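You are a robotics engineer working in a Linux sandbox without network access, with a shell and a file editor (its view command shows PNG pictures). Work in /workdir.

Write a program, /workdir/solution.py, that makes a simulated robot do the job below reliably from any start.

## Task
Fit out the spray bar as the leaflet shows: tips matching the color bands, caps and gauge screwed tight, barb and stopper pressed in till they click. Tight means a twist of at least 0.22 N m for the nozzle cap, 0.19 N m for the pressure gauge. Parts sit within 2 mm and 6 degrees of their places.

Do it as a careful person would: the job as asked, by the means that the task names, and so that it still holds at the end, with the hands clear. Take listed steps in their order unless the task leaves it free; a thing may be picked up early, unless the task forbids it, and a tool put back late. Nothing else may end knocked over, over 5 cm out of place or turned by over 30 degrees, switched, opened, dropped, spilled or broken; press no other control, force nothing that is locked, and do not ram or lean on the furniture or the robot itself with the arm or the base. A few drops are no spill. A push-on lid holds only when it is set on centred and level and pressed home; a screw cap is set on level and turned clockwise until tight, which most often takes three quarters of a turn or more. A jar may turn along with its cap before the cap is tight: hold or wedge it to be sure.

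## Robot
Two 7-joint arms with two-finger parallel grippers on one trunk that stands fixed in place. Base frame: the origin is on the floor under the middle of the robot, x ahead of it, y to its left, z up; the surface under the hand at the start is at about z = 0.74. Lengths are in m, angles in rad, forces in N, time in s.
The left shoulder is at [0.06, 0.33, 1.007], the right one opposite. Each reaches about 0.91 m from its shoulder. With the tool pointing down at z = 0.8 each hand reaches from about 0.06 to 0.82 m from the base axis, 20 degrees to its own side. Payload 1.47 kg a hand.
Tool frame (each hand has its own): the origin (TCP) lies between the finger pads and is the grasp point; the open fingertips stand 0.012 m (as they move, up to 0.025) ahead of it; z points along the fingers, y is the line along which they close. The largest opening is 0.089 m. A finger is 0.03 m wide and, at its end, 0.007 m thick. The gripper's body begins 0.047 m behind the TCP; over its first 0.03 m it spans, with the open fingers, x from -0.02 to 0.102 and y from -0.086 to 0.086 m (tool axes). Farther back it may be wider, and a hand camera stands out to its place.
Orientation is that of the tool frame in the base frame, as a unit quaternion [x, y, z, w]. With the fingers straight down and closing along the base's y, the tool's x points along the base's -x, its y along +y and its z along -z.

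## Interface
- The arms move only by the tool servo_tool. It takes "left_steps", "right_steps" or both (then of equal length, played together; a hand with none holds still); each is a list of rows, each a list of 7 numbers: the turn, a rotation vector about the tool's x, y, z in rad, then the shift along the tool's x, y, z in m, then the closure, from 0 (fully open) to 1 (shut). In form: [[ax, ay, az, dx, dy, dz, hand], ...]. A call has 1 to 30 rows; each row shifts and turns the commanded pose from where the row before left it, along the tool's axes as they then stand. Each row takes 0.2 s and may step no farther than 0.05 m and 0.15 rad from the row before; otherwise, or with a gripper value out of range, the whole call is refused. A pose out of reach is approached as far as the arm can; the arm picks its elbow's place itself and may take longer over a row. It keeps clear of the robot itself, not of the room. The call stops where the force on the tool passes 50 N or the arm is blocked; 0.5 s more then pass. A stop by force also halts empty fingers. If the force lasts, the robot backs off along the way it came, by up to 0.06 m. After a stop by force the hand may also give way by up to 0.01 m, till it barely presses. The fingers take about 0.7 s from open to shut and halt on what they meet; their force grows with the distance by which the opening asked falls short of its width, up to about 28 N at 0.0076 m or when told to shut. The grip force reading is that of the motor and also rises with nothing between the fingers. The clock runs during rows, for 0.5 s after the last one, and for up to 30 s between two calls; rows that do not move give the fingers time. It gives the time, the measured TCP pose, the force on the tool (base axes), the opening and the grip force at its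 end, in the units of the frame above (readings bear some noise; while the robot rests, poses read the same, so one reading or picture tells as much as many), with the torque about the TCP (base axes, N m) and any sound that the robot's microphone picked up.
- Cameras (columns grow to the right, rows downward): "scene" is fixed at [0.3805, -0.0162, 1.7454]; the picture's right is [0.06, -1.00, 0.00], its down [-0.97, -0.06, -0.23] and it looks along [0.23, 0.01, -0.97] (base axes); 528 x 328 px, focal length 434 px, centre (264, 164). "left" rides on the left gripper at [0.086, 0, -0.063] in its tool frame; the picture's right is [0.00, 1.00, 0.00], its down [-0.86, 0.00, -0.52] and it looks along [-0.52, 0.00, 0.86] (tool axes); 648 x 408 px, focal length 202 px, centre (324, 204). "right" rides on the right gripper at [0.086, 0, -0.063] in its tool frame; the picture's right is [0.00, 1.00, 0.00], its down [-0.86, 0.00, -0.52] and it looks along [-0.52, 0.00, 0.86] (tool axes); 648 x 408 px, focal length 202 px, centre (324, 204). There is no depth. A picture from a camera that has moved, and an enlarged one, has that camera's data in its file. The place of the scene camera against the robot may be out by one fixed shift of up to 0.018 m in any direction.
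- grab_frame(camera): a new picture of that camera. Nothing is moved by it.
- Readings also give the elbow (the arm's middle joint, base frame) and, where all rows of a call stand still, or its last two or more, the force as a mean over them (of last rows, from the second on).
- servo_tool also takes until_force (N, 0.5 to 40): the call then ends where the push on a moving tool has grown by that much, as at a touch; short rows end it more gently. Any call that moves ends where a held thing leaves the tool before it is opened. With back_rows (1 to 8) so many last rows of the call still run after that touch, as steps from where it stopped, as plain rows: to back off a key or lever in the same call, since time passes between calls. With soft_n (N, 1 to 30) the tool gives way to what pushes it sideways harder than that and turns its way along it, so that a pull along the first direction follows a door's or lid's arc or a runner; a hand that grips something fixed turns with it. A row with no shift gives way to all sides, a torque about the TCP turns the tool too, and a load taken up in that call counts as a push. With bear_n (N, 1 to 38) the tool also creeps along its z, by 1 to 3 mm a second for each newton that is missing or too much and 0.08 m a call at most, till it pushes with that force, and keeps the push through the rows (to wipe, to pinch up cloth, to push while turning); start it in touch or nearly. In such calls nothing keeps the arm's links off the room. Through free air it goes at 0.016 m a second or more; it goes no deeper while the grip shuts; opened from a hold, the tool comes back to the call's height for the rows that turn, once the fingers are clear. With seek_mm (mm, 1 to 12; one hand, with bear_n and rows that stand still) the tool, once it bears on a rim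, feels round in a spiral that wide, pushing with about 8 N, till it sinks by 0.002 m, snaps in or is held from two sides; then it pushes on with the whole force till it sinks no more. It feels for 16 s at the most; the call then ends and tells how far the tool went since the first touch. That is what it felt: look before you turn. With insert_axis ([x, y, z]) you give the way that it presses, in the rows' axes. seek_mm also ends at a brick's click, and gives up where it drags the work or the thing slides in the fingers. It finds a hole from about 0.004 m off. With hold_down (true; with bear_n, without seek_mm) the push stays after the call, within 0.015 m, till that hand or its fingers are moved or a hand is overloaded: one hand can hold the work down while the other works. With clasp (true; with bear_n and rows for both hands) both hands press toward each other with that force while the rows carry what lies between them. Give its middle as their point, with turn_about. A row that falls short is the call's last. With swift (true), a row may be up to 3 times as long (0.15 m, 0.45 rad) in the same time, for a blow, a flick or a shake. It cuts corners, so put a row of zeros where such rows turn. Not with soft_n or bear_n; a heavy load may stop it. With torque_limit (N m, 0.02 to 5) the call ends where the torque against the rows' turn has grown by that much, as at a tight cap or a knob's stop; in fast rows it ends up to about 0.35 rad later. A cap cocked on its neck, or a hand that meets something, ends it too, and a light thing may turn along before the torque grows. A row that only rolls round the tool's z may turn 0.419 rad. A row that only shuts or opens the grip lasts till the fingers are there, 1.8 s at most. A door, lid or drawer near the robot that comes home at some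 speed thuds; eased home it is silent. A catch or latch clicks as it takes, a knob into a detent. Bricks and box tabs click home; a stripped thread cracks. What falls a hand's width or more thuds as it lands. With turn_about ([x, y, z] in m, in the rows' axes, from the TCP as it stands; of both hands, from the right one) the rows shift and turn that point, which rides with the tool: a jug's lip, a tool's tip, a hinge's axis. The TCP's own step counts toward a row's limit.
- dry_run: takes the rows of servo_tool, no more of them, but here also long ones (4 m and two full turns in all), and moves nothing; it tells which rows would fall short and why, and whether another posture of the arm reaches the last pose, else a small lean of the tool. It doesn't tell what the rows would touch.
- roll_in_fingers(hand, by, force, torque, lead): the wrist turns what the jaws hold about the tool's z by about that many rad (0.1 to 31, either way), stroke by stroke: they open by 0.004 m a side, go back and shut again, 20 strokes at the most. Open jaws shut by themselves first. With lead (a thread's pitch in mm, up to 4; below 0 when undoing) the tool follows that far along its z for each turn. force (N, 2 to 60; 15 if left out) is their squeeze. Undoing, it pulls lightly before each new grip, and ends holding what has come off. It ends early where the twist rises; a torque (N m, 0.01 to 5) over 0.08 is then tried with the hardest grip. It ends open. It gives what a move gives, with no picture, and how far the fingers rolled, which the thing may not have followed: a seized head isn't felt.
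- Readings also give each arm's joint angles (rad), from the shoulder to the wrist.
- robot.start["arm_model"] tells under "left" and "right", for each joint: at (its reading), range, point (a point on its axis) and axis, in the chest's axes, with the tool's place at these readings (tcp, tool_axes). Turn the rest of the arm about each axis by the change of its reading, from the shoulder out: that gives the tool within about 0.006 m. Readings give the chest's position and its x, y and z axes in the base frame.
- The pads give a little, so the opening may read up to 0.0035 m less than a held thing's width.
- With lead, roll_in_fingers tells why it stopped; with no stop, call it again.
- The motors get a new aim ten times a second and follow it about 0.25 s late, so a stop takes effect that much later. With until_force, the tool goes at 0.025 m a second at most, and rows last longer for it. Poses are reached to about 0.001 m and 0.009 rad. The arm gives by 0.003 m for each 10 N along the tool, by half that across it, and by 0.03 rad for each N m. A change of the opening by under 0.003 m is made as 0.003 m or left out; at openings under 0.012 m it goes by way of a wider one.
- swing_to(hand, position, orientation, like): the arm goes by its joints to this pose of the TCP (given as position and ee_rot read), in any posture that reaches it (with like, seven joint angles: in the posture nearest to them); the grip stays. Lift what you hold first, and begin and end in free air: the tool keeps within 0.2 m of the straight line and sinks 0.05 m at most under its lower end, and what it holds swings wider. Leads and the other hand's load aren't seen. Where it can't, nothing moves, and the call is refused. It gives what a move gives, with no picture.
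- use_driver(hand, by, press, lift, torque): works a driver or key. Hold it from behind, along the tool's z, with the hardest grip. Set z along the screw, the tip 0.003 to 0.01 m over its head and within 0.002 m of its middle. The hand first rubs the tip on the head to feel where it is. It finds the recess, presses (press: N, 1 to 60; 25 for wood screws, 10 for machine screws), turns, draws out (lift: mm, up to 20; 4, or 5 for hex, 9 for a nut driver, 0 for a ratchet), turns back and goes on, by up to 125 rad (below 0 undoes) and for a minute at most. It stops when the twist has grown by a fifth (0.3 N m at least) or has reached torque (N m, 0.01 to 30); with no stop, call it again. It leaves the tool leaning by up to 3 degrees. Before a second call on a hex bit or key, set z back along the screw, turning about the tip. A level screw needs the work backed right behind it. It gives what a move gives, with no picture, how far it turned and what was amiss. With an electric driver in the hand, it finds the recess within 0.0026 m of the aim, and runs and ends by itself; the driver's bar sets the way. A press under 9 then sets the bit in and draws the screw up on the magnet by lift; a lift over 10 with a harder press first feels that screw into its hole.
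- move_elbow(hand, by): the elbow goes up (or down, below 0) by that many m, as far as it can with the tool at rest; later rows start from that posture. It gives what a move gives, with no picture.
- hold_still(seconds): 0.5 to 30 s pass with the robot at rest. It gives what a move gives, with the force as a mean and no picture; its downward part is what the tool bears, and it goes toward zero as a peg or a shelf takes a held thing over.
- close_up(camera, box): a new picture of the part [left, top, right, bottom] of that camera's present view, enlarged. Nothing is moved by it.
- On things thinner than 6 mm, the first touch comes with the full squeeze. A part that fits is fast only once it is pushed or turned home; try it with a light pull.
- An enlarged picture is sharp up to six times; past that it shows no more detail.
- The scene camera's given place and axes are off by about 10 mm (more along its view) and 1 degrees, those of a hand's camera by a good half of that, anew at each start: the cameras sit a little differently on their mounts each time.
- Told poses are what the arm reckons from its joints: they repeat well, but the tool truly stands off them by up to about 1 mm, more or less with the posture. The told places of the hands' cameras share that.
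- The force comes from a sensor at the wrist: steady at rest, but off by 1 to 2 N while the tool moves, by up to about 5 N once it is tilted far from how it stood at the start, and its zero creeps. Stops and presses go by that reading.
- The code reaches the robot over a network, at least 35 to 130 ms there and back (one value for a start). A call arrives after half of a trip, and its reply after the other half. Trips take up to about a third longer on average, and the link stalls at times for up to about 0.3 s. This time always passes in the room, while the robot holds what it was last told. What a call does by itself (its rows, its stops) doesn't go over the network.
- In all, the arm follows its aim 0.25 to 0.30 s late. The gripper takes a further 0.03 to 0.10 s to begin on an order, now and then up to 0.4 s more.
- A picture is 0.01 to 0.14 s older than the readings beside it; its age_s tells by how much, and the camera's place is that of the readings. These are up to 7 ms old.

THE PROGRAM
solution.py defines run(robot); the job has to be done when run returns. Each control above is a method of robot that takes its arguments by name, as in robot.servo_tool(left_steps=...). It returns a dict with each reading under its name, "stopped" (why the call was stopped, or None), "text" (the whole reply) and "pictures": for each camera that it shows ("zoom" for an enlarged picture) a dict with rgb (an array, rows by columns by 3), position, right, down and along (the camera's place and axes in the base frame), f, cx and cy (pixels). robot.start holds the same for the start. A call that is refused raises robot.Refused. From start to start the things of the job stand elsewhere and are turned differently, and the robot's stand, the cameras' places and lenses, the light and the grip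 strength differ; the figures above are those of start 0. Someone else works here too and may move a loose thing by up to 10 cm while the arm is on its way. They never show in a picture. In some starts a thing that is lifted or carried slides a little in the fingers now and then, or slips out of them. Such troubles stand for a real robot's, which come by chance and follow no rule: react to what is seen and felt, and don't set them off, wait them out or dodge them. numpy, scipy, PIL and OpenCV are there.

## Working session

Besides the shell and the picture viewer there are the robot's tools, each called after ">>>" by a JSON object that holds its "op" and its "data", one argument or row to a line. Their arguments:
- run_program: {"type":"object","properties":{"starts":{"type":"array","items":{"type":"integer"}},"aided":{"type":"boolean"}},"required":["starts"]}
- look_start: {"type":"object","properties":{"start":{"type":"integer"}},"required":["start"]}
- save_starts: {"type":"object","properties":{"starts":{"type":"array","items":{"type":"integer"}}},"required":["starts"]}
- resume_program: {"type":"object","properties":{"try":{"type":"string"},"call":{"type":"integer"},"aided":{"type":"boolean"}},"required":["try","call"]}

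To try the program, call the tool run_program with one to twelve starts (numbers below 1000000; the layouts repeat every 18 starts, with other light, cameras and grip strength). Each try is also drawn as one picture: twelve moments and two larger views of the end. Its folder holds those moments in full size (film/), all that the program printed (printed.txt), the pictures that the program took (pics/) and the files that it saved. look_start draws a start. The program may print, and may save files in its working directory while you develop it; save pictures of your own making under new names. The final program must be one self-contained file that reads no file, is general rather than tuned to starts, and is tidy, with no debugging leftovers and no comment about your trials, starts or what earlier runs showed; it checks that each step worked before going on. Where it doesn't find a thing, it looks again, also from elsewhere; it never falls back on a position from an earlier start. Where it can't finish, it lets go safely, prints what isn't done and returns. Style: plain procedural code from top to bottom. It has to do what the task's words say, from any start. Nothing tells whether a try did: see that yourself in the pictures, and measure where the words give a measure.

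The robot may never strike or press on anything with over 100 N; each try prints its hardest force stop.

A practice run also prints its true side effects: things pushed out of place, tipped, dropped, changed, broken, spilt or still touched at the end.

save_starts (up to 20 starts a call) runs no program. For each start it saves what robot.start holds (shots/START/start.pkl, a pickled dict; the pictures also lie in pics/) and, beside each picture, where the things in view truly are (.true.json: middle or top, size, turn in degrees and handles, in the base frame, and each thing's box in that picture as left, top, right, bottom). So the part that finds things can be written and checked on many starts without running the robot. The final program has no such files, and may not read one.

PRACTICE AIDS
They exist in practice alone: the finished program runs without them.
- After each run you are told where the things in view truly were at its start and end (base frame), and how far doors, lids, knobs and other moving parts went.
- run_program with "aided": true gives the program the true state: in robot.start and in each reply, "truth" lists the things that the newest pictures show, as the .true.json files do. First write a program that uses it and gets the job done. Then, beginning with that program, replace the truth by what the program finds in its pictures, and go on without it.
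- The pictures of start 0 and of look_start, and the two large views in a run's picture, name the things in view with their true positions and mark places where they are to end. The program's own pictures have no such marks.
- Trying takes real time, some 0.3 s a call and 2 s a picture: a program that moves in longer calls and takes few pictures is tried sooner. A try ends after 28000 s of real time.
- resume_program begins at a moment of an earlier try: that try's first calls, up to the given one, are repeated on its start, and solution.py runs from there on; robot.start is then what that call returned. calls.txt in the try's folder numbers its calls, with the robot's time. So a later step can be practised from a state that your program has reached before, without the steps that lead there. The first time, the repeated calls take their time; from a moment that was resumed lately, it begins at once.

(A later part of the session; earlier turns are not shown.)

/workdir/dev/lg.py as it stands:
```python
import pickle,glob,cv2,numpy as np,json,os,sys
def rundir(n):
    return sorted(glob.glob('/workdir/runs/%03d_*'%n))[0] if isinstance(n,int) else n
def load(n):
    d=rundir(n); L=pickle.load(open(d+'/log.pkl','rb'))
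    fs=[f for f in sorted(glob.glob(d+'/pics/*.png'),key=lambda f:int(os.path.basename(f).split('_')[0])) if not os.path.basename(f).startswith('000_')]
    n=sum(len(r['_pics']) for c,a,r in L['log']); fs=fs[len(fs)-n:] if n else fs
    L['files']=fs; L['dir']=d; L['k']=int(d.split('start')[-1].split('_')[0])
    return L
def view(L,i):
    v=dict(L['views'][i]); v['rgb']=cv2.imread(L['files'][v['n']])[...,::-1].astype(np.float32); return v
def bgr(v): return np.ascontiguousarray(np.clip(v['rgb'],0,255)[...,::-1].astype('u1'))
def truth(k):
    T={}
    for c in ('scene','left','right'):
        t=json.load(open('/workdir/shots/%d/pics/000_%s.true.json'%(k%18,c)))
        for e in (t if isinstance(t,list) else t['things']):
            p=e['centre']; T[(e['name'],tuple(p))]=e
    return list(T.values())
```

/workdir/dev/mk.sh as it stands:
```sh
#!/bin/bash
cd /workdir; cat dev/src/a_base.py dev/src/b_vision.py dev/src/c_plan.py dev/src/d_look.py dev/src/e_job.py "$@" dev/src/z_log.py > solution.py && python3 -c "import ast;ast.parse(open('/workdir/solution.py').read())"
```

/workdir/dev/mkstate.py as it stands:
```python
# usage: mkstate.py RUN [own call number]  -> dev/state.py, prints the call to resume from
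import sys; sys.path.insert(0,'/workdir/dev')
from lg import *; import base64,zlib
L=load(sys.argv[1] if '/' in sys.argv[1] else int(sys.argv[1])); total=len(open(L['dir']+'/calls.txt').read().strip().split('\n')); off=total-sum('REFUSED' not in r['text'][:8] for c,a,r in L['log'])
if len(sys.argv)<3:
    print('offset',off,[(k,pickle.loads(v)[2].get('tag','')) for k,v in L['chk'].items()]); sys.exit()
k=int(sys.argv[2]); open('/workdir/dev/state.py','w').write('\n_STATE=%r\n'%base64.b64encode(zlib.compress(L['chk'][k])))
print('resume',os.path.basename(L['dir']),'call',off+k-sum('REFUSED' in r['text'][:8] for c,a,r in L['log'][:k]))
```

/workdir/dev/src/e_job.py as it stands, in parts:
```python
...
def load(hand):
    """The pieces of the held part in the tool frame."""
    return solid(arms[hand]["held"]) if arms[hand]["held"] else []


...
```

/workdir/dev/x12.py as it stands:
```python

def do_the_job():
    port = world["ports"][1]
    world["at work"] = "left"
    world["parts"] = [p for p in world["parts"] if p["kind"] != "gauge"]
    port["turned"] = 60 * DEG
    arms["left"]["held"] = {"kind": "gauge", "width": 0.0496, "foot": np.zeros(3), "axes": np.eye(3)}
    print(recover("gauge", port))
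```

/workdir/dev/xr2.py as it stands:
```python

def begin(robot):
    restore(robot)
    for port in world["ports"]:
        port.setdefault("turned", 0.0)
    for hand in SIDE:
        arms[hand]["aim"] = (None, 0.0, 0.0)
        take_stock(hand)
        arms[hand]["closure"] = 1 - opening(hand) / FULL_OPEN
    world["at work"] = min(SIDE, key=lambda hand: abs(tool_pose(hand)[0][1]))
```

```bash
cd /workdir; python3 dev/mkstate.py runs/031_start64 1080; sed -n '1145,1156p' runs/031_start64/calls.txt | cut -c1-100; dev/mk.sh dev/state.py dev/xr2.py dev/x12.py; grep -n ' 1660\.[0-9] s' runs/031_start64/calls.txt
```

```text
resume 031_start64 call 1080
1145 1631.7 s servo_tool
1146 1648.9 s servo_tool
1147 1650.7 s servo_tool
1148 1652.8 s servo_tool
1149 1654.3 s servo_tool
1150 1655.7 s servo_tool
1151 1659.4 s servo_tool
1152 1660.2 s servo_tool
1153 1661.2 s servo_tool
1154 1662.8 s servo_tool
1155 1665.7 s servo_tool
1156 1668.3 s swing_to
1152:1152 1660.2 s servo_tool
```

>>> {"op": "resume_program", "data": {
  "try": "031_start64",
  "call": 1152
}}

```text
start 64: the program ran to its end; ended at 1825 s after 93 calls; force stops 0; side effects: none; picture: runs/035_start64/film.png
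truly, at the start (base frame, m): tip strainer middle [0.551, 0.333, 0.753], turned 106.0 degrees; tip gasket middle [0.598, 0.255, 0.748], turned -88.0 degrees; green spray tip middle [0.771, -0.232, 0.75], turned -117.0 degrees; tip strainer middle [0.609, 0.003, 0.753], turned 103.0 degrees; tip gasket middle [0.59, 0.22, 0.757], turned -90.0 degrees; yellow spray tip middle [0.454, 0.009, 0.75], turned -177.0 degrees; tip strainer middle [0.654, 0.266, 0.753], turned 97.0 degrees; tip gasket middle [0.59, 0.17, 0.757], turned -90.0 degrees; blue spray tip middle [0.483, 0.05, 0.75], turned -93.0 degrees; tip strainer middle [0.367, 0.176, 0.753], turned -9.0 degrees; tip gasket middle [0.59, 0.12, 0.757], turned -90.0 degrees; red spray tip middle [0.601, -0.345, 0.75], turned 144.0 degrees; nozzle cap middle [0.653, -0.096, 0.749], turned 166.0 degrees; nozzle cap middle [0.429, -0.312, 0.749], turned -1.0 degrees; nozzle cap middle [0.392, -0.215, 0.749], turned -109.0 degrees; nozzle cap middle [0.604, -0.203, 0.749], turned -68.0 degrees
truly, at the end (base frame, m): green spray tip middle [0.7, 0.04, 0.827], turned -90.0 degrees; yellow spray tip middle [0.7, -0.035, 0.827], turned -143.0 degrees; red spray tip middle [0.7, -0.185, 0.827], turned 104.0 degrees; nozzle cap middle [0.7, 0.04, 0.816], turned -165.0 degrees; nozzle cap middle [0.7, -0.11, 0.816], turned 24.0 degrees; nozzle cap middle [0.7, -0.035, 0.816], turned -95.0 degrees; nozzle cap middle [0.7, -0.185, 0.816], turned -108.0 degrees; hose barb middle [0.63, 0.072, 0.752], turned 46.0 degrees; flush stopper middle [0.665, 0.024, 0.752], turned 64.0 degrees; pressure gauge middle [0.7, 0.115, 0.812], turned -173.0 degrees
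True
Not fitted: gauge, barb, stopper
```

```bash
cd /workdir; cut -c1-170 runs/035_start64/notes.txt; cat dev/t38.py
```

```text
1665 4 gate [24.3, 64.5] [-0.4, 1.3, 1.5, 1.8, -2.4, 1.7, 1.8]
1672 9 sits gauge [1.2, 0.3, 0.8] 0.74
1678 14 hover gauge [0.4, -0.3, 0.0] 0.77
1684 18 down False [0.4, -0.3, -0.1] [0.4, -0.2, 0.3]
1686 20 shut 49.6 27.2 [0.4, -0.3, 0.6]
1688 21 feed [0.0, 0.0] True 7.0 10.05 [0.4, -0.3] [0.9, -0.3, 0.6]
1692 24 turn 120.04 -2.73 9.5 [1.7, -0.8, 3.0] 0.04 False 
1706 31 turn 239.94 -0.33 7.1 [-0.5, 2.6, 3.6] 0.01 False 
1720 38 turn 360.16 -0.63 7.4 [4.4, -1.0, -0.2] -0.02 False 
1734 45 turn 480.36 -0.43 7.2 [-0.2, -1.3, 0.0] 0.0 False 
1747 52 turn 600.56 -1.93 8.7 [4.4, -0.6, -0.2] -0.02 False 
1761 59 turn 720.5 -3.33 10.1 [6.9, -2.7, 0.1] 0.03 False 
1776 66 turn 840.82 -3.33 10.1 [7.3, -3.2, 0.7] 0.05 False 
1790 73 turn 960.93 -3.93 10.7 [2.0, 1.7, -0.2] 0.03 False 
1804 80 turn 1081.06 -3.03 9.8 [5.6, -2.8, 0.2] 0.18 False 
1814 85 pull [64.0]
1814 86 turn 1094.0 -4.13 10.9 [0.4, -1.0, 0.1] 0.32 True 
exec(open('/workdir/dev/vz.py').read())
import glob
rng=np.random.default_rng(int(sys.argv[1])); N=int(sys.argv[2]); runs=[d for d in sorted(glob.glob('/workdir/runs/023_*')) if d[-2:] in('37','38','39','40','44','51')]
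Ls=[load(d) for d in runs]
def collides(p):
    maps=height_maps(p['foot'],[q for q in obstacles(None)]); pts=np.concatenate(solid(p)); corner,layers=maps
    c=np.round((pts[:,:2]-corner)/MM).astype(int); return (layers[0][c[:,0],c[:,1]]>TABLE+1e-4).any()
res=[]
for n in range(N):
    L=Ls[rng.integers(len(Ls))]; k=list(L['chk'])[rng.integers(19)]; w,a,e=pickle.loads(L['chk'][k]); g=world.get('grips',{}); world.clear(); world.update(w,grips=g); arms.update(a)
    kind=e['tag']; inlet,gp,*nz,fl=world['ports']; port={'gauge':gp,'barb':inlet,'stopper':fl}.get(kind) or [p for p in nz if not any(h['kind'].split()[-1]==kind.split()[-1] for h in p['holds'])][0]
    old=[p for p in world['parts'] if p['kind']==kind][:1]; world['parts']=[p for p in world['parts'] if not any(p is o for o in old)]
    tilts={'strainer':(83,),'gasket':(0,),'cap':(0,90),'gauge':(50,90,180),'barb':(97,),'stopper':(90,65,180)}.get(kind,(0,101,101,180))
    while True:
        p=resting(kind,rng.choice(tilts)*DEG,rng.uniform(-np.pi,np.pi),TABLE); dx=rng.choice([-1,-1,1])*rng.uniform(0.02,0.07); p['foot'][:2]+=port['foot'][:2]+(dx,rng.normal(0,0.04))-middle(p)[:2]
        if not collides(p): break
    world['parts'].append(p); t=time.time()
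    r=plan_fitting(p,port); how='fit'
    if not r: r=plan_relay(p,port); how='relay'
    if not r: r=plan_pinch(p); how='pinch'
    if not r: how='NONE'
    res.append(how)
    if how in('NONE','pinch'): print(L['k'],kind,'bar',round(port['foot'][0],2),'dx %.0f y %.0f'%(dx*1e3,middle(p)[1]*1e3),'tilt',round(np.degrees(np.arccos(p['axes'][2,2].clip(-1,1)))),'hd',round(np.degrees(np.arctan2(p['axes'][1,2],p['axes'][0,2]))),how,'%.0fs'%(time.time()-t),flush=True)
print({h:res.count(h) for h in set(res)})
```

```bash
cd /workdir; dev/mk.sh; cp -r dev/src dev/src_036
```

```text
(no output)
```

>>> {"op": "run_program", "data": {
  "starts": [76,77,78,79,80,81,82,83,84,85,86,87]
}}

```text
start 76: the program ran to its end; ended at 1750 s after 1144 calls; force stops 0; side effects: none; picture: runs/036_start76/film.png
truly, at the start (base frame, m): tip strainer middle [0.728, 0.3, 0.753], turned 90.0 degrees; tip gasket middle [0.64, 0.27, 0.757], turned -90.0 degrees; green spray tip middle [0.699, 0.12, 0.75], turned 131.0 degrees; tip strainer middle [0.696, -0.008, 0.753], turned 94.0 degrees; tip gasket middle [0.64, 0.22, 0.757], turned -90.0 degrees; yellow spray tip middle [0.696, 0.226, 0.75], turned -102.0 degrees; tip strainer middle [0.423, 0.302, 0.753], turned 77.0 degrees; tip gasket middle [0.64, 0.17, 0.757], turned -90.0 degrees; blue spray tip middle [0.658, -0.095, 0.75], turned -37.0 degrees; tip strainer middle [0.575, 0.044, 0.753], turned 90.0 degrees; tip gasket middle [0.64, 0.12, 0.757], turned -90.0 degrees; red spray tip middle [0.677, 0.059, 0.75], turned 92.0 degrees; nozzle cap middle [0.429, 0.053, 0.749], turned -101.0 degrees; nozzle cap middle [0.516, 0.005, 0.749], turned 83.0 degrees; nozzle cap middle [0.49, -0.313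, 0.749], turned -86.0 degrees; nozzle cap middle [0.605, -0.082, 0.749], turned 45.0 degrees
truly, at the end (base frame, m): tip strainer middle [0.75, -0.035, 0.8], turned 56.0 degrees; tip gasket middle [0.75, 0.04, 0.815], turned -97.0 degrees; green spray tip middle [0.75, 0.04, 0.827], turned 151.0 degrees; tip strainer middle [0.75, -0.185, 0.8], turned 75.0 degrees; tip gasket middle [0.75, -0.035, 0.815], turned -105.0 degrees; yellow spray tip middle [0.75, -0.035, 0.827], turned -123.0 degrees; tip strainer middle [0.75, 0.04, 0.8], turned 55.0 degrees; tip gasket middle [0.75, -0.11, 0.815], turned -102.0 degrees; tip gasket middle [0.75, -0.185, 0.815], turned -120.0 degrees; red spray tip middle [0.75, -0.185, 0.827], turned 71.0 degrees; nozzle cap middle [0.75, 0.04, 0.816], turned -63.0 degrees; nozzle cap middle [0.75, -0.035, 0.816], turned 33.0 degrees; nozzle cap middle [0.75, -0.185, 0.816], turned 173.0 degrees; nozzle cap middle [0.75, -0.11, 0.816], turned 41.0 degrees; hose barb middle [0.75, 0.185, 0.817], turned -95.0 degrees; flush stopper middle [0.75, -0.25, 0.804], turned 134.0 degrees
1479 969 the stopper does not sit in its port [0.7, -0.3, 0.9]
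All parts are fitted.

start 77: the program ran to its end; ended at 1450 s after 1001 calls; force stops 0; side effects: none; picture: runs/036_start77/film.png
truly, at the start (base frame, m): tip strainer middle [0.668, 0.366, 0.753], turned 147.0 degrees; tip gasket middle [0.59, 0.27, 0.757], turned -90.0 degrees; green spray tip middle [0.582, -0.401, 0.75], turned -69.0 degrees; tip strainer middle [0.728, 0.152, 0.753], turned 110.0 degrees; tip gasket middle [0.596, 0.235, 0.748], turned -94.0 degrees; yellow spray tip middle [0.415, 0.085, 0.75], turned 106.0 degrees; tip strainer middle [0.441, 0.013, 0.753], turned -180.0 degrees; tip gasket middle [0.587, 0.153, 0.748], turned -91.0 degrees; blue spray tip middle [0.628, 0.048, 0.75], turned 49.0 degrees; tip strainer middle [0.49, -0.215, 0.753], turned 66.0 degrees; tip gasket middle [0.59, 0.12, 0.757], turned -90.0 degrees; red spray tip middle [0.557, -0.076, 0.75], turned -49.0 degrees; nozzle cap middle [0.574, -0.023, 0.749], turned -113.0 degrees; nozzle cap middle [0.704, -0.312, 0.749], turned -140.0 degrees; nozzle cap middle [0.497, -0.111, 0.749], turned 109.0 degrees; nozzle cap middle [0.502, -0.05, 0.749], turned 109.0 degrees
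truly, at the end (base frame, m): tip strainer middle [0.7, 0.04, 0.8], turned 125.0 degrees; tip gasket middle [0.701, 0.04, 0.815], turned -111.0 degrees; green spray tip middle [0.7, 0.04, 0.827], turned -90.0 degrees; tip gasket middle [0.7, -0.035, 0.815], turned -129.0 degrees; yellow spray tip middle [0.7, -0.035, 0.827], turned 120.0 degrees; tip strainer middle [0.7, -0.035, 0.8], turned 104.0 degrees; tip gasket middle [0.7, -0.185, 0.815], turned -164.0 degrees; blue spray tip middle [0.7, -0.11, 0.827], turned 40.0 degrees; tip strainer middle [0.7, -0.11, 0.8], turned 70.0 degrees; tip gasket middle [0.7, -0.11, 0.815], turned -109.0 degrees; red spray tip middle [0.7, -0.185, 0.827], turned -112.0 degrees; nozzle cap middle [0.7, 0.04, 0.816], turned -111.0 degrees; nozzle cap middle [0.7, -0.185, 0.816], turned -51.0 degrees; nozzle cap middle [0.7, -0.11, 0.816], turned 82.0 degrees; nozzle cap middle [0.7, -0.035, 0.816], turned 118.0 degrees; hose barb middle [0.7, 0.185, 0.817], turned -170.0 degrees
All parts are fitted.

start 78: the program ran to its end; ended at 1812 s after 1155 calls; force stops 0; side effects: none; picture: runs/036_start78/film.png
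truly, at the start (base frame, m): tip strainer middle [0.523, 0.065, 0.753], turned 131.0 degrees; tip gasket middle [0.589, 0.333, 0.753], turned -102.0 degrees; green spray tip middle [0.631, -0.056, 0.75], turned -106.0 degrees; tip strainer middle [0.554, 0.308, 0.753], turned -178.0 degrees; tip gasket middle [0.595, 0.285, 0.748], turned -95.0 degrees; yellow spray tip middle [0.612, -0.127, 0.75], turned 89.0 degrees; tip strainer middle [0.523, 0.112, 0.753], turned 152.0 degrees; tip gasket middle [0.591, 0.237, 0.748], turned -78.0 degrees; blue spray tip middle [0.444, 0.042, 0.75], turned 9.0 degrees; tip strainer middle [0.416, 0.283, 0.753], turned 115.0 degrees; tip gasket middle [0.59, 0.17, 0.757], turned -90.0 degrees; red spray tip middle [0.568, 0.06, 0.75], turned 177.0 degrees; nozzle cap middle [0.75, 0.246, 0.749], turned 131.0 degrees; nozzle cap middle [0.446, 0.204, 0.749], turned -132.0 degrees; nozzle cap middle [0.553, -0.011, 0.749], turned 100.0 degrees; nozzle cap middle [0.456, -0.379, 0.749], turned -47.0 degrees
truly, at the end (base frame, m): tip strainer middle [0.7, -0.06, 0.8], turned 112.0 degrees; tip gasket middle [0.7, 0.09, 0.815], turned 160.0 degrees; green spray tip middle [0.7, 0.09, 0.827], turned -100.0 degrees; tip strainer middle [0.7, 0.09, 0.8], turned -125.0 degrees; tip gasket middle [0.7, 0.015, 0.815], turned 174.0 degrees; yellow spray tip middle [0.7, 0.015, 0.827], turned 95.0 degrees; tip strainer middle [0.7, 0.015, 0.8], turned 142.0 degrees; tip gasket middle [0.7, -0.135, 0.815], turned 160.0 degrees; blue spray tip middle [0.7, -0.06, 0.827], turned 98.0 degrees; tip strainer middle [0.7, -0.135, 0.8], turned 133.0 degrees; tip gasket middle [0.7, -0.06, 0.815], turned -60.0 degrees; red spray tip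 middle [0.7, -0.135, 0.827], turned 166.0 degrees; nozzle cap middle [0.7, 0.09, 0.816], turned 98.0 degrees; nozzle cap middle [0.7, 0.015, 0.816], turned 135.0 degrees; nozzle cap middle [0.7, -0.06, 0.816], turned 99.0 degrees; nozzle cap middle [0.7, -0.135, 0.816], turned -27.0 degrees
 172 110 the right arm stopped on its way: stopped in row 7 (right hand): the held
 969 652 the right arm stopped on its way: stopped in row 14 (right hand): the hel
All parts are fitted.

start 79: the program ran to its end; ended at 1572 s after 1066 calls; force stops 0; side effects: none; picture: runs/036_start79/film.png
truly, at the start (base frame, m): tip strainer middle [0.381, 0.036, 0.753], turned 125.0 degrees; tip gasket middle [0.596, 0.333, 0.753], turned -75.0 degrees; green spray tip middle [0.46, -0.103, 0.75], turned -15.0 degrees; tip strainer middle [0.586, 0.395, 0.753], turned 31.0 degrees; tip gasket middle [0.59, 0.27, 0.757], turned -90.0 degrees; yellow spray tip middle [0.562, 0.107, 0.75], turned 58.0 degrees; tip strainer middle [0.369, -0.012, 0.753], turned -134.0 degrees; tip gasket middle [0.59, 0.22, 0.757], turned -90.0 degrees; blue spray tip middle [0.608, 0.091, 0.75], turned 65.0 degrees; tip strainer middle [0.45, 0.37, 0.753], turned -83.0 degrees; tip gasket middle [0.59, 0.17, 0.757], turned -90.0 degrees; red spray tip middle [0.589, -0.046, 0.75], turned 106.0 degrees; nozzle cap middle [0.666, 0.249, 0.749], turned -136.0 degrees; nozzle cap middle [0.531, -0.004, 0.749], turned -172.0 degrees; nozzle cap middle [0.626, -0.291, 0.749], turned -164.0 degrees; nozzle cap middle [0.648, -0.024, 0.749], turned -46.0 degrees
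truly, at the end (base frame, m): tip strainer middle [0.7, 0.015, 0.8], turned -173.0 degrees; tip gasket middle [0.7, 0.09, 0.815], turned -177.0 degrees; green spray tip middle [0.7, 0.09, 0.827], turned 15.0 degrees; tip strainer middle [0.7, 0.09, 0.8], turned 61.0 degrees; tip gasket middle [0.701, 0.015, 0.815], turned -112.0 degrees; yellow spray tip middle [0.7, 0.015, 0.827], turned 97.0 degrees; tip strainer middle [0.7, -0.06, 0.8], turned -55.0 degrees; tip gasket middle [0.7, -0.059, 0.815], turned -123.0 degrees; blue spray tip middle [0.7, -0.06, 0.827], turned 53.0 degrees; tip strainer middle [0.7, -0.135, 0.799], turned 82.0 degrees; tip gasket middle [0.701, -0.135, 0.815], turned -109.0 degrees; red spray tip middle [0.7, -0.135, 0.827], turned 106.0 degrees; nozzle cap middle [0.7, 0.09, 0.816], turned -150.0 degrees; nozzle cap middle [0.7, 0.015, 0.816], turned -165.0 degrees; nozzle cap middle [0.7, -0.135, 0.816], turned -117.0 degrees; nozzle cap middle [0.7, -0.06, 0.816], turned -77.0 degrees
 143 102 the strainer is not where it was seen [0.4, 0.3, 0.8]
All parts are fitted.

start 80: the program ran to its end; ended at 2040 s after 1387 calls; force stops 0; side effects: none; picture: runs/036_start80/film.png
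truly, at the start (base frame, m): tip strainer middle [0.47, 0.239, 0.753], turned 96.0 degrees; tip gasket middle [0.64, 0.27, 0.757], turned -90.0 degrees; green spray tip middle [0.472, 0.113, 0.75], turned 144.0 degrees; tip strainer middle [0.665, -0.031, 0.753], turned -53.0 degrees; tip gasket middle [0.64, 0.22, 0.757], turned -90.0 degrees; yellow spray tip middle [0.512, 0.059, 0.75], turned -19.0 degrees; tip strainer middle [0.797, -0.01, 0.753], turned 180.0 degrees; tip gasket middle [0.64, 0.17, 0.757], turned -90.0 degrees; blue spray tip middle [0.621, -0.093, 0.75], turned 109.0 degrees; tip strainer middle [0.705, -0.128, 0.753], turned -31.0 degrees; tip gasket middle [0.64, 0.12, 0.757], turned -90.0 degrees; red spray tip middle [0.385, 0.096, 0.75], turned 26.0 degrees; nozzle cap middle [0.689, 0.04, 0.749], turned -127.0 degrees; nozzle cap middle [0.716, -0.019, 0.749], turned 95.0 degrees; nozzle cap middle [0.644, -0.265, 0.749], turned -51.0 degrees; nozzle cap middle [0.627, 0.028, 0.749], turned -59.0 degrees
truly, at the end (base frame, m): tip strainer middle [0.75, 0.04, 0.8], turned 78.0 degrees; tip gasket middle [0.75, 0.04, 0.815], turned -99.0 degrees; green spray tip middle [0.75, 0.04, 0.827], turned 122.0 degrees; tip strainer middle [0.75, -0.035, 0.8], turned -58.0 degrees; yellow spray tip middle [0.75, -0.035, 0.827], turned -44.0 degrees; tip strainer middle [0.75, -0.185, 0.8], turned 153.0 degrees; blue spray tip middle [0.75, -0.11, 0.827], turned 105.0 degrees; tip strainer middle [0.75, -0.11, 0.8], turned -16.0 degrees; red spray tip middle [0.75, -0.185, 0.827], turned 33.0 degrees; nozzle cap middle [0.75, 0.04, 0.816], turned -131.0 degrees; nozzle cap middle [0.75, -0.185, 0.816], turned 104.0 degrees; nozzle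 cap middle [0.75, -0.11, 0.816], turned -40.0 degrees; nozzle cap middle [0.75, -0.035, 0.816], turned -71.0 degrees; hose barb middle [0.859, 0.166, 0.756], turned 171.0 degrees; flush stopper middle [0.475, -0.312, 0.752], turned 92.0 degrees; pressure gauge middle [0.75, 0.115, 0.812], turned 136.0 degrees
1550 1004 the barb does not go home [0.7, 0.2, 0.8]
1617 1057 the barb does not go home [0.7, 0.2, 0.8]
1685 1110 the barb does not go home [0.7, 0.2, 0.8]
1753 1163 the barb does not go home [0.7, 0.2, 0.8]
1822 1218 the barb does not go home [0.7, 0.2, 0.8]
1892 1273 the barb does not go home [0.7, 0.2, 0.8]
1963 1328 the barb does not go home [0.7, 0.2, 0.8]
2032 1382 the barb does not go home [0.7, 0.2, 0.8]
Not fitted: barb, stopper

start 81: the program ran to its end; ended at 1499 s after 1026 calls; force stops 1, the hardest at 50 N; side effects: none; picture: runs/036_start81/film.png
truly, at the start (base frame, m): tip strainer middle [0.546, -0.047, 0.753], turned 143.0 degrees; tip gasket middle [0.59, 0.27, 0.757], turned -90.0 degrees; green spray tip middle [0.619, -0.069, 0.75], turned 53.0 degrees; tip strainer middle [0.48, 0.1, 0.753], turned -104.0 degrees; tip gasket middle [0.59, 0.22, 0.757], turned -90.0 degrees; yellow spray tip middle [0.536, 0.361, 0.75], turned -79.0 degrees; tip strainer middle [0.627, -0.206, 0.753], turned 100.0 degrees; tip gasket middle [0.588, 0.157, 0.753], turned -78.0 degrees; blue spray tip middle [0.4, -0.357, 0.75], turned -108.0 degrees; tip strainer middle [0.624, 0.356, 0.753], turned -111.0 degrees; tip gasket middle [0.59, 0.12, 0.757], turned -90.0 degrees; red spray tip middle [0.431, -0.307, 0.75], turned 128.0 degrees; nozzle cap middle [0.793, 0.169, 0.749], turned -136.0 degrees; nozzle cap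 middle [0.418, 0.033, 0.749], turned -7.0 degrees; nozzle cap middle [0.754, -0.299, 0.749], turned -146.0 degrees; nozzle cap middle [0.431, -0.044, 0.749], turned 32.0 degrees
truly, at the end (base frame, m): tip strainer middle [0.7, -0.11, 0.799], turned 100.0 degrees; tip gasket middle [0.701, 0.04, 0.815], turned -112.0 degrees; green spray tip middle [0.7, 0.04, 0.827], turned 52.0 degrees; tip strainer middle [0.7, -0.035, 0.8], turned -138.0 degrees; tip gasket middle [0.7, -0.035, 0.815], turned -158.0 degrees; yellow spray tip middle [0.7, -0.035, 0.827], turned -33.0 degrees; tip strainer middle [0.7, -0.185, 0.8], turned 104.0 degrees; tip gasket middle [0.7, -0.185, 0.815], turned -147.0 degrees; blue spray tip middle [0.7, -0.11, 0.827], turned -80.0 degrees; tip strainer middle [0.7, 0.04, 0.8], turned -171.0 degrees; tip gasket middle [0.7, -0.11, 0.815], turned -132.0 degrees; red spray tip middle [0.7, -0.185, 0.827], turned 148.0 degrees; nozzle cap middle [0.7, 0.04, 0.816], turned -148.0 degrees; nozzle cap middle [0.7, -0.035, 0.816], turned -83.0 degrees; nozzle cap middle [0.7, -0.11, 0.816], turned 109.0 degrees; hose barb middle [0.7, 0.185, 0.817], turned 177.0 degrees
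All parts are fitted.

start 82: the program ran to its end; ended at 1608 s after 1075 calls; force stops 0; side effects: none; picture: runs/036_start82/film.png
truly, at the start (base frame, m): tip strainer middle [0.551, 0.333, 0.753], turned 106.0 degrees; tip gasket middle [0.598, 0.255, 0.748], turned -88.0 degrees; green spray tip middle [0.771, -0.232, 0.75], turned -117.0 degrees; tip strainer middle [0.609, 0.003, 0.753], turned 103.0 degrees; tip gasket middle [0.59, 0.22, 0.757], turned -90.0 degrees; yellow spray tip middle [0.454, 0.009, 0.75], turned -177.0 degrees; tip strainer middle [0.654, 0.266, 0.753], turned 97.0 degrees; tip gasket middle [0.59, 0.17, 0.757], turned -90.0 degrees; blue spray tip middle [0.483, 0.05, 0.75], turned -93.0 degrees; tip strainer middle [0.367, 0.176, 0.753], turned -9.0 degrees; tip gasket middle [0.59, 0.12, 0.757], turned -90.0 degrees; red spray tip middle [0.601, -0.345, 0.75], turned 144.0 degrees; nozzle cap middle [0.653, -0.096, 0.749], turned 166.0 degrees; nozzle cap middle [0.429, -0.312, 0.749], turned -1.0 degrees; nozzle cap middle [0.392, -0.215, 0.749], turned -109.0 degrees; nozzle cap middle [0.604, -0.203, 0.749], turned -68.0 degrees
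truly, at the end (base frame, m): tip strainer middle [0.7, 0.04, 0.799], turned 4.0 degrees; tip gasket middle [0.7, -0.035, 0.815], turned -61.0 degrees; green spray tip middle [0.7, 0.04, 0.827], turned -90.0 degrees; tip strainer middle [0.7, -0.185, 0.8], turned 93.0 degrees; tip gasket middle [0.7, 0.04, 0.815], turned -117.0 degrees; yellow spray tip middle [0.7, -0.035, 0.827], turned -139.0 degrees; tip strainer middle [0.7, -0.035, 0.8], turned 69.0 degrees; tip gasket middle [0.7, -0.11, 0.815], turned -112.0 degrees; blue spray tip middle [0.7, -0.11, 0.827], turned -146.0 degrees; tip strainer middle [0.7, -0.11, 0.8], turned -52.0 degrees; tip gasket middle [0.7, -0.185, 0.815], turned -124.0 degrees; red spray tip middle [0.7, -0.185, 0.827], turned -157.0 degrees; nozzle cap middle [0.7, 0.04, 0.816], turned -166.0 degrees; nozzle cap middle [0.7, -0.185, 0.816], turned 175.0 degrees; nozzle cap middle [0.7, -0.11, 0.816], turned -80.0 degrees; nozzle cap middle [0.7, -0.035, 0.816], turned -99.0 degrees
1002 714 the right arm stopped on its way: stopped in row 10 (right hand): the hel
All parts are fitted.

start 83: the program ran to its end; ended at 1531 s after 1024 calls; force stops 0; side effects: none; picture: runs/036_start83/film.png
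truly, at the start (base frame, m): tip strainer middle [0.795, 0.074, 0.753], turned 107.0 degrees; tip gasket middle [0.59, 0.32, 0.757], turned -90.0 degrees; green spray tip middle [0.64, 0.248, 0.75], turned 41.0 degrees; tip strainer middle [0.367, 0.166, 0.753], turned 13.0 degrees; tip gasket middle [0.586, 0.293, 0.748], turned -82.0 degrees; yellow spray tip middle [0.361, 0.075, 0.75], turned 153.0 degrees; tip strainer middle [0.401, 0.292, 0.753], turned -95.0 degrees; tip gasket middle [0.598, 0.236, 0.748], turned -97.0 degrees; blue spray tip middle [0.495, -0.032, 0.75], turned -100.0 degrees; tip strainer middle [0.646, 0.185, 0.753], turned -36.0 degrees; tip gasket middle [0.59, 0.17, 0.757], turned -90.0 degrees; red spray tip middle [0.621, -0.021, 0.75], turned -172.0 degrees; nozzle cap middle [0.574, -0.115, 0.749], turned 80.0 degrees; nozzle cap middle [0.628, -0.226, 0.749], turned -103.0 degrees; nozzle cap middle [0.616, -0.365, 0.749], turned 129.0 degrees; nozzle cap middle [0.613, -0.285, 0.749], turned -100.0 degrees
truly, at the end (base frame, m): tip strainer middle [0.7, -0.135, 0.8], turned 83.0 degrees; tip gasket middle [0.7, 0.09, 0.815], turned -52.0 degrees; green spray tip middle [0.7, 0.09, 0.827], turned 30.0 degrees; tip strainer middle [0.7, -0.06, 0.799], turned -26.0 degrees; tip gasket middle [0.7, 0.015, 0.815], turned 168.0 degrees; yellow spray tip middle [0.7, 0.015, 0.827], turned 41.0 degrees; tip strainer middle [0.7, 0.09, 0.8], turned -113.0 degrees; tip gasket middle [0.7, -0.06, 0.815], turned -129.0 degrees; blue spray tip middle [0.7, -0.06, 0.827], turned -62.0 degrees; tip strainer middle [0.7, 0.015, 0.8], turned -64.0 degrees; tip gasket middle [0.7, -0.135, 0.815], turned -112.0 degrees; red spray tip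 middle [0.7, -0.135, 0.827], turned 175.0 degrees; nozzle cap middle [0.7, 0.09, 0.816], turned 100.0 degrees; nozzle cap middle [0.7, 0.015, 0.816], turned -81.0 degrees; nozzle cap middle [0.7, -0.135, 0.816], turned 108.0 degrees; nozzle cap middle [0.7, -0.06, 0.816], turned -43.0 degrees
All parts are fitted.

start 84: the program ran to its end; ended at 1512 s after 1027 calls; force stops 0; side effects: none; picture: runs/036_start84/film.png
truly, at the start (base frame, m): tip strainer middle [0.768, 0.416, 0.753], turned -150.0 degrees; tip gasket middle [0.69, 0.32, 0.757], turned -89.0 degrees; green spray tip middle [0.606, 0.069, 0.75], turned -104.0 degrees; tip strainer middle [0.763, 0.288, 0.753], turned -106.0 degrees; tip gasket middle [0.69, 0.27, 0.757], turned -90.0 degrees; yellow spray tip middle [0.779, 0.062, 0.75], turned 36.0 degrees; tip strainer middle [0.672, 0.06, 0.753], turned -120.0 degrees; tip gasket middle [0.69, 0.22, 0.757], turned -90.0 degrees; blue spray tip middle [0.445, -0.189, 0.75], turned 155.0 degrees; tip strainer middle [0.737, 0.369, 0.753], turned -34.0 degrees; tip gasket middle [0.69, 0.17, 0.757], turned -90.0 degrees; red spray tip middle [0.618, -0.067, 0.75], turned 141.0 degrees; nozzle cap middle [0.713, -0.219, 0.749], turned -31.0 degrees; nozzle cap middle [0.446, 0.164, 0.749], turned 85.0 degrees; nozzle cap middle [0.49, -0.069, 0.749], turned -76.0 degrees; nozzle cap middle [0.702, -0.049, 0.749], turned 153.0 degrees
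truly, at the end (base frame, m): tip strainer middle [0.8, 0.09, 0.8], turned 175.0 degrees; green spray tip middle [0.8, 0.09, 0.827], turned -98.0 degrees; yellow spray tip middle [0.8, 0.015, 0.827], turned 5.0 degrees; tip strainer middle [0.8, -0.135, 0.8], turned -136.0 degrees; tip gasket middle [0.799, -0.06, 0.815], turned -109.0 degrees; tip gasket middle [0.8, -0.135, 0.815], turned -121.0 degrees; red spray tip middle [0.8, -0.135, 0.827], turned 119.0 degrees; nozzle cap middle [0.8, -0.135, 0.816], turned -56.0 degrees; nozzle cap middle [0.8, 0.09, 0.816], turned -28.0 degrees; nozzle cap middle [0.8, -0.06, 0.816], turned -17.0 degrees; nozzle cap middle [0.8, 0.015, 0.816], turned 162.0 degrees; hose barb middle [0.8, 0.235, 0.817], turned -162.0 degrees; flush stopper middle [0.8, -0.2, 0.804], turned -155.0 degrees; pressure gauge middle [0.8, 0.165, 0.812], turned -147.0 degrees
All parts are fitted.

start 85: the program ran to its end; ended at 1586 s after 1037 calls; force stops 0; side effects: none; picture: runs/036_start85/film.png
truly, at the start (base frame, m): tip strainer middle [0.51, 0.1, 0.753], turned 54.0 degrees; tip gasket middle [0.689, 0.207, 0.753], turned -86.0 degrees; green spray tip middle [0.524, -0.115, 0.75], turned -122.0 degrees; tip strainer middle [0.63, 0.02, 0.753], turned -141.0 degrees; tip gasket middle [0.69, 0.17, 0.757], turned -90.0 degrees; yellow spray tip middle [0.74, 0.128, 0.75], turned 48.0 degrees; tip strainer middle [0.729, -0.075, 0.753], turned 151.0 degrees; tip gasket middle [0.69, 0.12, 0.757], turned -90.0 degrees; blue spray tip middle [0.562, 0.016, 0.75], turned 85.0 degrees; tip strainer middle [0.556, 0.096, 0.753], turned 13.0 degrees; tip gasket middle [0.69, 0.07, 0.757], turned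 -90.0 degrees; red spray tip middle [0.419, 0.165, 0.75], turned -114.0 degrees; nozzle cap middle [0.698, -0.012, 0.749], turned -77.0 degrees; nozzle cap middle [0.549, -0.317, 0.749], turned 45.0 degrees; nozzle cap middle [0.639, -0.194, 0.749], turned 168.0 degrees; nozzle cap middle [0.505, -0.199, 0.749], turned 149.0 degrees
truly, at the end (base frame, m): tip strainer middle [0.8, -0.01, 0.8], turned 31.0 degrees; tip gasket middle [0.8, -0.235, 0.815], turned -161.0 degrees; green spray tip middle [0.8, -0.01, 0.827], turned -103.0 degrees; tip strainer middle [0.8, -0.16, 0.8], turned -174.0 degrees; tip gasket middle [0.8, -0.01, 0.815], turned -110.0 degrees; yellow spray tip middle [0.8, -0.085, 0.827], turned 37.0 degrees; tip gasket middle [0.8, -0.085, 0.815], turned -108.0 degrees; blue spray tip middle [0.8, -0.16, 0.827], turned 63.0 degrees; tip strainer middle [0.8, -0.085, 0.8], turned -12.0 degrees; tip gasket middle [0.8, -0.16, 0.815], turned -111.0 degrees; red spray tip middle [0.8, -0.235, 0.827], turned -158.0 degrees; nozzle cap middle [0.8, -0.01, 0.816], turned -88.0 degrees; nozzle cap middle [0.8, -0.235, 0.816], turned -29.0 degrees; nozzle cap middle [0.8, -0.085, 0.816], turned 179.0 degrees; nozzle cap middle [0.8, -0.16, 0.816], turned -132.0 degrees; hose barb middle [0.8, 0.135, 0.817], turned -69.0 degrees
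All parts are fitted.

start 86: the program ran to its end; ended at 1471 s after 1003 calls; force stops 0; side effects: none; picture: runs/036_start86/film.png
truly, at the start (base frame, m): tip strainer middle [0.636, 0.093, 0.753], turned -50.0 degrees; tip gasket middle [0.632, 0.337, 0.748], turned -85.0 degrees; green spray tip middle [0.632, -0.152, 0.75], turned 104.0 degrees; tip strainer middle [0.6, 0.037, 0.753], turned 7.0 degrees; tip gasket middle [0.64, 0.27, 0.757], turned -90.0 degrees; yellow spray tip middle [0.476, -0.002, 0.75], turned -14.0 degrees; tip strainer middle [0.711, 0.227, 0.753], turned -160.0 degrees; tip gasket middle [0.64, 0.22, 0.757], turned -90.0 degrees; blue spray tip middle [0.555, -0.355, 0.75], turned -87.0 degrees; tip strainer middle [0.487, 0.143, 0.753], turned -19.0 degrees; tip gasket middle [0.64, 0.17, 0.757], turned -90.0 degrees; red spray tip middle [0.417, -0.118, 0.75], turned -36.0 degrees; nozzle cap middle [0.579, 0.091, 0.749], turned 51.0 degrees; nozzle cap middle [0.716, -0.214, 0.749], turned -31.0 degrees; nozzle cap middle [0.649, -0.298, 0.749], turned -118.0 degrees; nozzle cap middle [0.71, 0.005, 0.749], turned -140.0 degrees
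truly, at the end (base frame, m): tip strainer middle [0.75, -0.06, 0.8], turned -73.0 degrees; tip gasket middle [0.75, 0.015, 0.815], turned 142.0 degrees; green spray tip middle [0.75, 0.09, 0.827], turned 127.0 degrees; tip strainer middle [0.75, -0.135, 0.8], turned -5.0 degrees; tip gasket middle [0.75, 0.09, 0.815], turned -98.0 degrees; yellow spray tip middle [0.75, 0.015, 0.827], turned 35.0 degrees; tip strainer middle [0.75, 0.09, 0.8], turned -179.0 degrees; tip gasket middle [0.75, -0.06, 0.815], turned -110.0 degrees; blue spray tip middle [0.75, -0.06, 0.827], turned -139.0 degrees; tip strainer middle [0.75, 0.015, 0.799], turned -49.0 degrees; tip gasket middle [0.75, -0.135, 0.815], turned -115.0 degrees; red spray tip middle [0.75, -0.135, 0.827], turned 59.0 degrees; nozzle cap middle [0.75, 0.09, 0.816], turned 50.0 degrees; nozzle cap middle [0.75, -0.06, 0.816], turned -27.0 degrees; nozzle cap middle [0.75, -0.135, 0.816], turned -100.0 degrees; nozzle cap middle [0.75, 0.015, 0.816], turned -159.0 degrees
All parts are fitted.

start 87: the program ran to its end; ended at 1406 s after 993 calls; force stops 0; side effects: none; picture: runs/036_start87/film.png
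truly, at the start (base frame, m): tip strainer middle [0.715, 0.205, 0.753], turned -153.0 degrees; tip gasket middle [0.59, 0.12, 0.757], turned -90.0 degrees; green spray tip middle [0.35, -0.053, 0.75], turned 31.0 degrees; tip strainer middle [0.607, -0.201, 0.753], turned 31.0 degrees; tip gasket middle [0.588, 0.053, 0.748], turned -91.0 degrees; yellow spray tip middle [0.513, -0.301, 0.75], turned -15.0 degrees; tip strainer middle [0.463, -0.17, 0.753], turned -76.0 degrees; tip gasket middle [0.59, 0.02, 0.757], turned -90.0 degrees; blue spray tip middle [0.668, -0.396, 0.75], turned 165.0 degrees; tip strainer middle [0.549, -0.074, 0.753], turned -33.0 degrees; tip gasket middle [0.59, -0.03, 0.757], turned -90.0 degrees; red spray tip middle [0.452, -0.025, 0.75], turned 79.0 degrees; nozzle cap middle [0.408, 0.188, 0.749], turned 31.0 degrees; nozzle cap middle [0.618, -0.26, 0.749], turned 56.0 degrees; nozzle cap middle [0.407, -0.347, 0.749], turned 48.0 degrees; nozzle cap middle [0.604, -0.091, 0.749], turned -167.0 degrees
truly, at the end (base frame, m): tip strainer middle [0.7, -0.11, 0.8], turned -168.0 degrees; tip gasket middle [0.701, -0.11, 0.815], turned -113.0 degrees; green spray tip middle [0.7, -0.11, 0.827], turned -112.0 degrees; tip strainer middle [0.7, -0.335, 0.8], turned -15.0 degrees; tip gasket middle [0.7, -0.335, 0.815], turned 180.0 degrees; yellow spray tip middle [0.7, -0.185, 0.827], turned 85.0 degrees; tip strainer middle [0.7, -0.26, 0.799], turned 18.0 degrees; tip gasket middle [0.701, -0.185, 0.815], turned -107.0 degrees; blue spray tip middle [0.7, -0.26, 0.827], turned -176.0 degrees; tip strainer middle [0.7, -0.185, 0.799], turned -29.0 degrees; tip gasket middle [0.7, -0.26, 0.815], turned -112.0 degrees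; red spray tip middle [0.7, -0.335, 0.827], turned -32.0 degrees; nozzle cap middle [0.7, -0.11, 0.816], turned -10.0 degrees; nozzle cap middle [0.7, -0.26, 0.816], turned 93.0 degrees; nozzle cap middle [0.7, -0.335, 0.816], turned -113.0 degrees; nozzle cap middle [0.7, -0.185, 0.816], turned 179.0 degrees
All parts are fitted.
```

```bash
cd /workdir; sed -n '/PLAN barb/,$p' runs/036_start80/notes.txt | cut -c1-170 | head -40; echo ----; grep -n 'limit' runs/036_start81/notes.txt | cut -c1-220; python3 - <<'E'
import pickle
L=pickle.load(open('/workdir/runs/036_start81/log.pkl','rb'))
for i,(c,a,r) in enumerate(L['log']):
    if r.get('stopped') and 'limit' in r['stopped'] and 'torque' not in r['stopped']: print(i+1,c,{k:v for k,v in a.items() if 'steps' not in k},r['stopped'][:160])
E
echo ----; sed -n '/PLAN stopper/,$p' runs/036_start76/notes.txt | cut -c1-170 | grep -v ' bear ' | head -40
```

```text
1394 903 PLAN barb [691.1, -446.0] 97 relay right 4.78 [18.6, -2.0, 35.0, -2.0] 7.5 -12.0 1.0
1403 908 hover barb [0.3, -0.7, 0.0] 0.89
1410 912 down False [-0.1, -0.1, 0.3] [0.0, -0.3, 0.2]
1412 914 shut 25.2 28.1 [0.0, 0.1, 1.2]
1426 921 set [0.4, -0.2, 0.1] [-0.1, -0.5, 0.8]
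1444 933 close [('barb', 0.78)]
1444 933 PLAN barb [531.1, -0.2] 97  left 3.6 [34.7, -32.0, -10.0, 65.0] 28.44 -20.0 1.0
1451 938 hover barb [0.0, -0.1, 0.0] 0.86
1457 940 down False [0.4, -0.8, 0.0] [-0.6, -0.3, -0.1]
1459 942 shut 17.6 28.3 [-1.1, 0.8, 2.4]
1468 948 held barb [-1.8, -0.6] 0.04 slid [-4.2, -0.4, 3.3] 8.52 0.41 17.2
1468 949 port inlet [0.3, -1.6] 0.91
1478 955 feed [0.0, 0.0] True 7.65 17.22 [-0.1, 0.3] [3.4, 1.5, 2.9]
1482 958 gate [-9.8, 74.0] [-0.4, 0.5, 0.7, 1.8, -2.9, 0.5, 2.6]
1490 963 sits barb [-1.2, 1.3, -0.5] 0.56
1500 971 bear 25.0 {'soft_n': 3.0} 3.0 [-0.8, 0.4, -43.5] [-5.0, 0.8, 21.7] 0.0  
1502 972 bear 2.0 {'soft_n': 3.0} 2.3 [-4.3, 1.4, -45.9] [2.8, -0.5, 2.5] 0.0  
1502 972 tamp -3.18 -46.48 [-4.3, 1.4] [-10.0, 30.0] 
1515 982 bear 38.0 {'soft_n': 3.0} 3.0 [-0.1, 0.4, -43.2] [-10.0, 2.8, 30.6] 0.0  
1518 983 bear 2.0 {'soft_n': 3.0} 2.7 [-4.6, 1.2, -45.8] [3.6, -0.6, 1.8] 0.0  
1518 983 tamp -3.28 -46.18 [-4.6, 1.2] [-10.0, 30.0] 
1530 992 bear 38.0 {'soft_n': 3.0} 3.0 [-0.6, -0.2, -41.8] [-8.9, 1.8, 30.4] 0.0  
1533 993 bear 2.0 {'soft_n': 3.0} 2.6 [-6.4, 1.8, -45.6] [3.4, 0.7, 2.2] 0.0  
1533 993 tamp -2.88 -44.78 [-6.4, 1.8] [-10.0, 30.0] 
1545 1002 bear 38.0 {'soft_n': 3.0} 3.1 [-0.2, -0.1, -44.9] [-12.7, 3.4, 31.1] 0.0  
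1548 1003 bear 2.0 {'soft_n': 3.0} 2.6 [-1.9, 0.8, -46.0] [2.4, -0.3, 3.3] 0.0  
1548 1003 tamp -3.88 -47.88 [-1.9, 0.8] [-10.0, 30.0] 
1550 1004 TROUBLE the barb does not go home [0.7, 0.2, 0.8]
1557 1012 sits barb [-0.8, 1.5, -0.6] 0.51
1559 1017 sits barb [-0.6, 1.6, -0.5] 0.49
1570 1025 bear 25.0 {'soft_n': 3.0} 3.1 [-0.6, 0.1, -43.3] [-3.0, 1.5, 20.4] 0.0  
1572 1026 bear 2.0 {'soft_n': 3.0} 2.2 [-4.4, 1.1, -45.7] [2.9, 0.8, 2.1] 0.0  
1572 1026 tamp -3.08 -46.28 [-4.4, 1.1] [-10.0, 30.0] 
1584 1035 bear 38.0 {'soft_n': 3.0} 3.1 [-1.2, -0.1, -43.4] [-10.1, 2.9, 30.0] 0.0  
1586 1036 bear 2.0 {'soft_n': 3.0} 2.6 [-4.3, 1.3, -45.6] [4.6, -0.2, 1.9] 0.0  
1586 1036 tamp -3.18 -46.38 [-4.3, 1.3] [-10.0, 30.0] 
1598 1045 bear 38.0 {'soft_n': 3.0} 3.0 [-0.7, 0.9, -42.1] [-10.9, 2.8, 31.2] 0.0  
1601 1046 bear 2.0 {'soft_n': 3.0} 2.6 [-6.8, 1.4, -45.6] [2.9, -0.2, 2.4] 0.0  
1601 1046 tamp -3.78 -45.08 [-6.8, 1.4] [-10.0, 30.0] 
1613 1055 bear 38.0 {'soft_n': 3.0} 3.0 [-0.1, 0.1, -44.5] [-9.9, 3.1, 30.0] 0.0  
----
303:1488 1019 bear 25.0 {'soft_n': 3.0} 1.6 [1.3, -0.7, -1.2] [-0.9, -0.2, 1.9] 0.0 snap stopped in row 5 (right hand): the force on the tool passed its limit at 50 N (the reading
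1019 servo_tool {'bear_n': 25.0, 'insert_axis': [-0.4982398922452341, -0.0002897707913040795, 0.8670391720149361], 'soft_n': 3.0} stopped in row 5 (right hand): the force on the tool passed its limit at 50 N (the readings are from after the stop); the commanded pose is now the measured one
----
1418 931 PLAN stopper [458.0, -161.9] 90  right 3.61 [32.9, -25.0, 10.0, 65.0] 7.5 -18.0 0.7
1423 936 hover stopper [0.6, 0.1, 0.0] 0.69
1429 938 down False [-0.1, 0.6, 0.4] [-0.1, 0.0, 0.7]
1432 941 shut 23.9 27.9 [-0.3, -0.3, 0.7]
1440 947 held stopper [0.2, 0.0] 0.64 slid [6.3, 0.2, -3.5] -10.74 0.76 23.9
1440 948 port flush port [-0.3, 0.4] 1.0
1449 954 feed [0.0, 0.0] True 4.03 8.36 [0.8, 0.0] [0.3, 0.3, 1.3]
1453 956 sought 4.23 8.06 [1.2, -0.1]
1464 958 sought 4.12 8.06 [3.7, 5.2]
1468 961 feed [3.0, 0.0] True 5.75 6.56 [3.6, 0.6] [0.9, 0.6, 1.2]
1473 964 gate [10.2, 54.6] [-0.2, 0.3, 0.4, 2.2, 0.1, -0.3, -0.2]
1479 969 sits stopper [1.6, 0.5, 0.2] 0.0
1479 969 TROUBLE the stopper does not sit in its port [0.7, -0.3, 0.9]
1487 977 sits stopper [2.1, 0.7, 0.1] 0.0
1546 1017 close [('stopper', 0.55)]
1546 1017 PLAN stopper [790.6, -245.1] 180 relay right 6.07 [-10.0, 10.0, -10.0, 10.0] 0.0 0.0 0.0
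1556 1022 hover stopper [0.2, 0.2, 0.0] 0.91
1563 1024 down False [-0.1, 0.2, -0.4] [0.2, 0.1, 1.2]
1565 1026 shut 23.6 28.2 [0.4, 0.0, 0.9]
1578 1032 set [0.4, -0.4, 0.1] [-0.3, 0.2, 1.1]
1586 1040 close [('stopper', 0.62)]
1586 1040 PLAN stopper [530.5, -1.3] 180 relay left 9.34 [-80.0, -25.0, -35.0, 65.0] 14.5 -14.0 0.3
1609 1049 hover stopper [0.7, 1.7, 0.0] 0.58
1616 1052 down False [-0.8, -0.1, 0.4] [-0.2, 0.3, 1.8]
1619 1055 shut 23.9 27.7 [0.4, -0.4, 4.0]
1631 1061 set [0.4, -0.7, -0.2] [-0.2, 0.4, 1.3]
1636 1064 gate [-35.0, 65.0] [0.5, 0.6, 0.5, 2.0, 0.6, -0.7, -0.6]
1650 1073 close [('stopper', 0.8)]
1650 1073 PLAN stopper [509.2, -90.7] 90 relay right 2.77 [-34.7, -30.0, 40.0, 60.0] 0.5 -18.0 0.98
1656 1078 hover stopper [0.3, 1.0, 0.0] 0.71
1662 1080 down False [0.6, -0.1, -0.2] [-0.3, 0.2, 0.9]
1665 1083 shut 23.9 28.1 [-0.2, 0.5, 0.8]
1674 1089 held stopper [0.1, 0.0] 0.66 slid [3.9, -0.1, -2.3] -7.03 0.78 23.9
1679 1091 set [-0.1, -0.9, 0.5] [0.4, 0.3, 1.6]
1685 1094 gate [40.0, 60.3] [1.3, 0.8, -1.2, 2.0, -0.9, -0.8, 1.3]
1691 1100 close [('stopper', 0.69)]
1691 1100 PLAN stopper [528.6, -1.7] 0  right 0.42 [10.0, 30.0, 10.0, 30.0] 7.5 0.0 1.0
1696 1105 hover stopper [0.8, 0.5, 0.0] 0.9
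1701 1107 down False [0.2, 0.2, 0.0] [0.2, 0.2, 0.6]
1703 1109 shut 23.6 27.4 [0.2, 0.2, 0.6]
```

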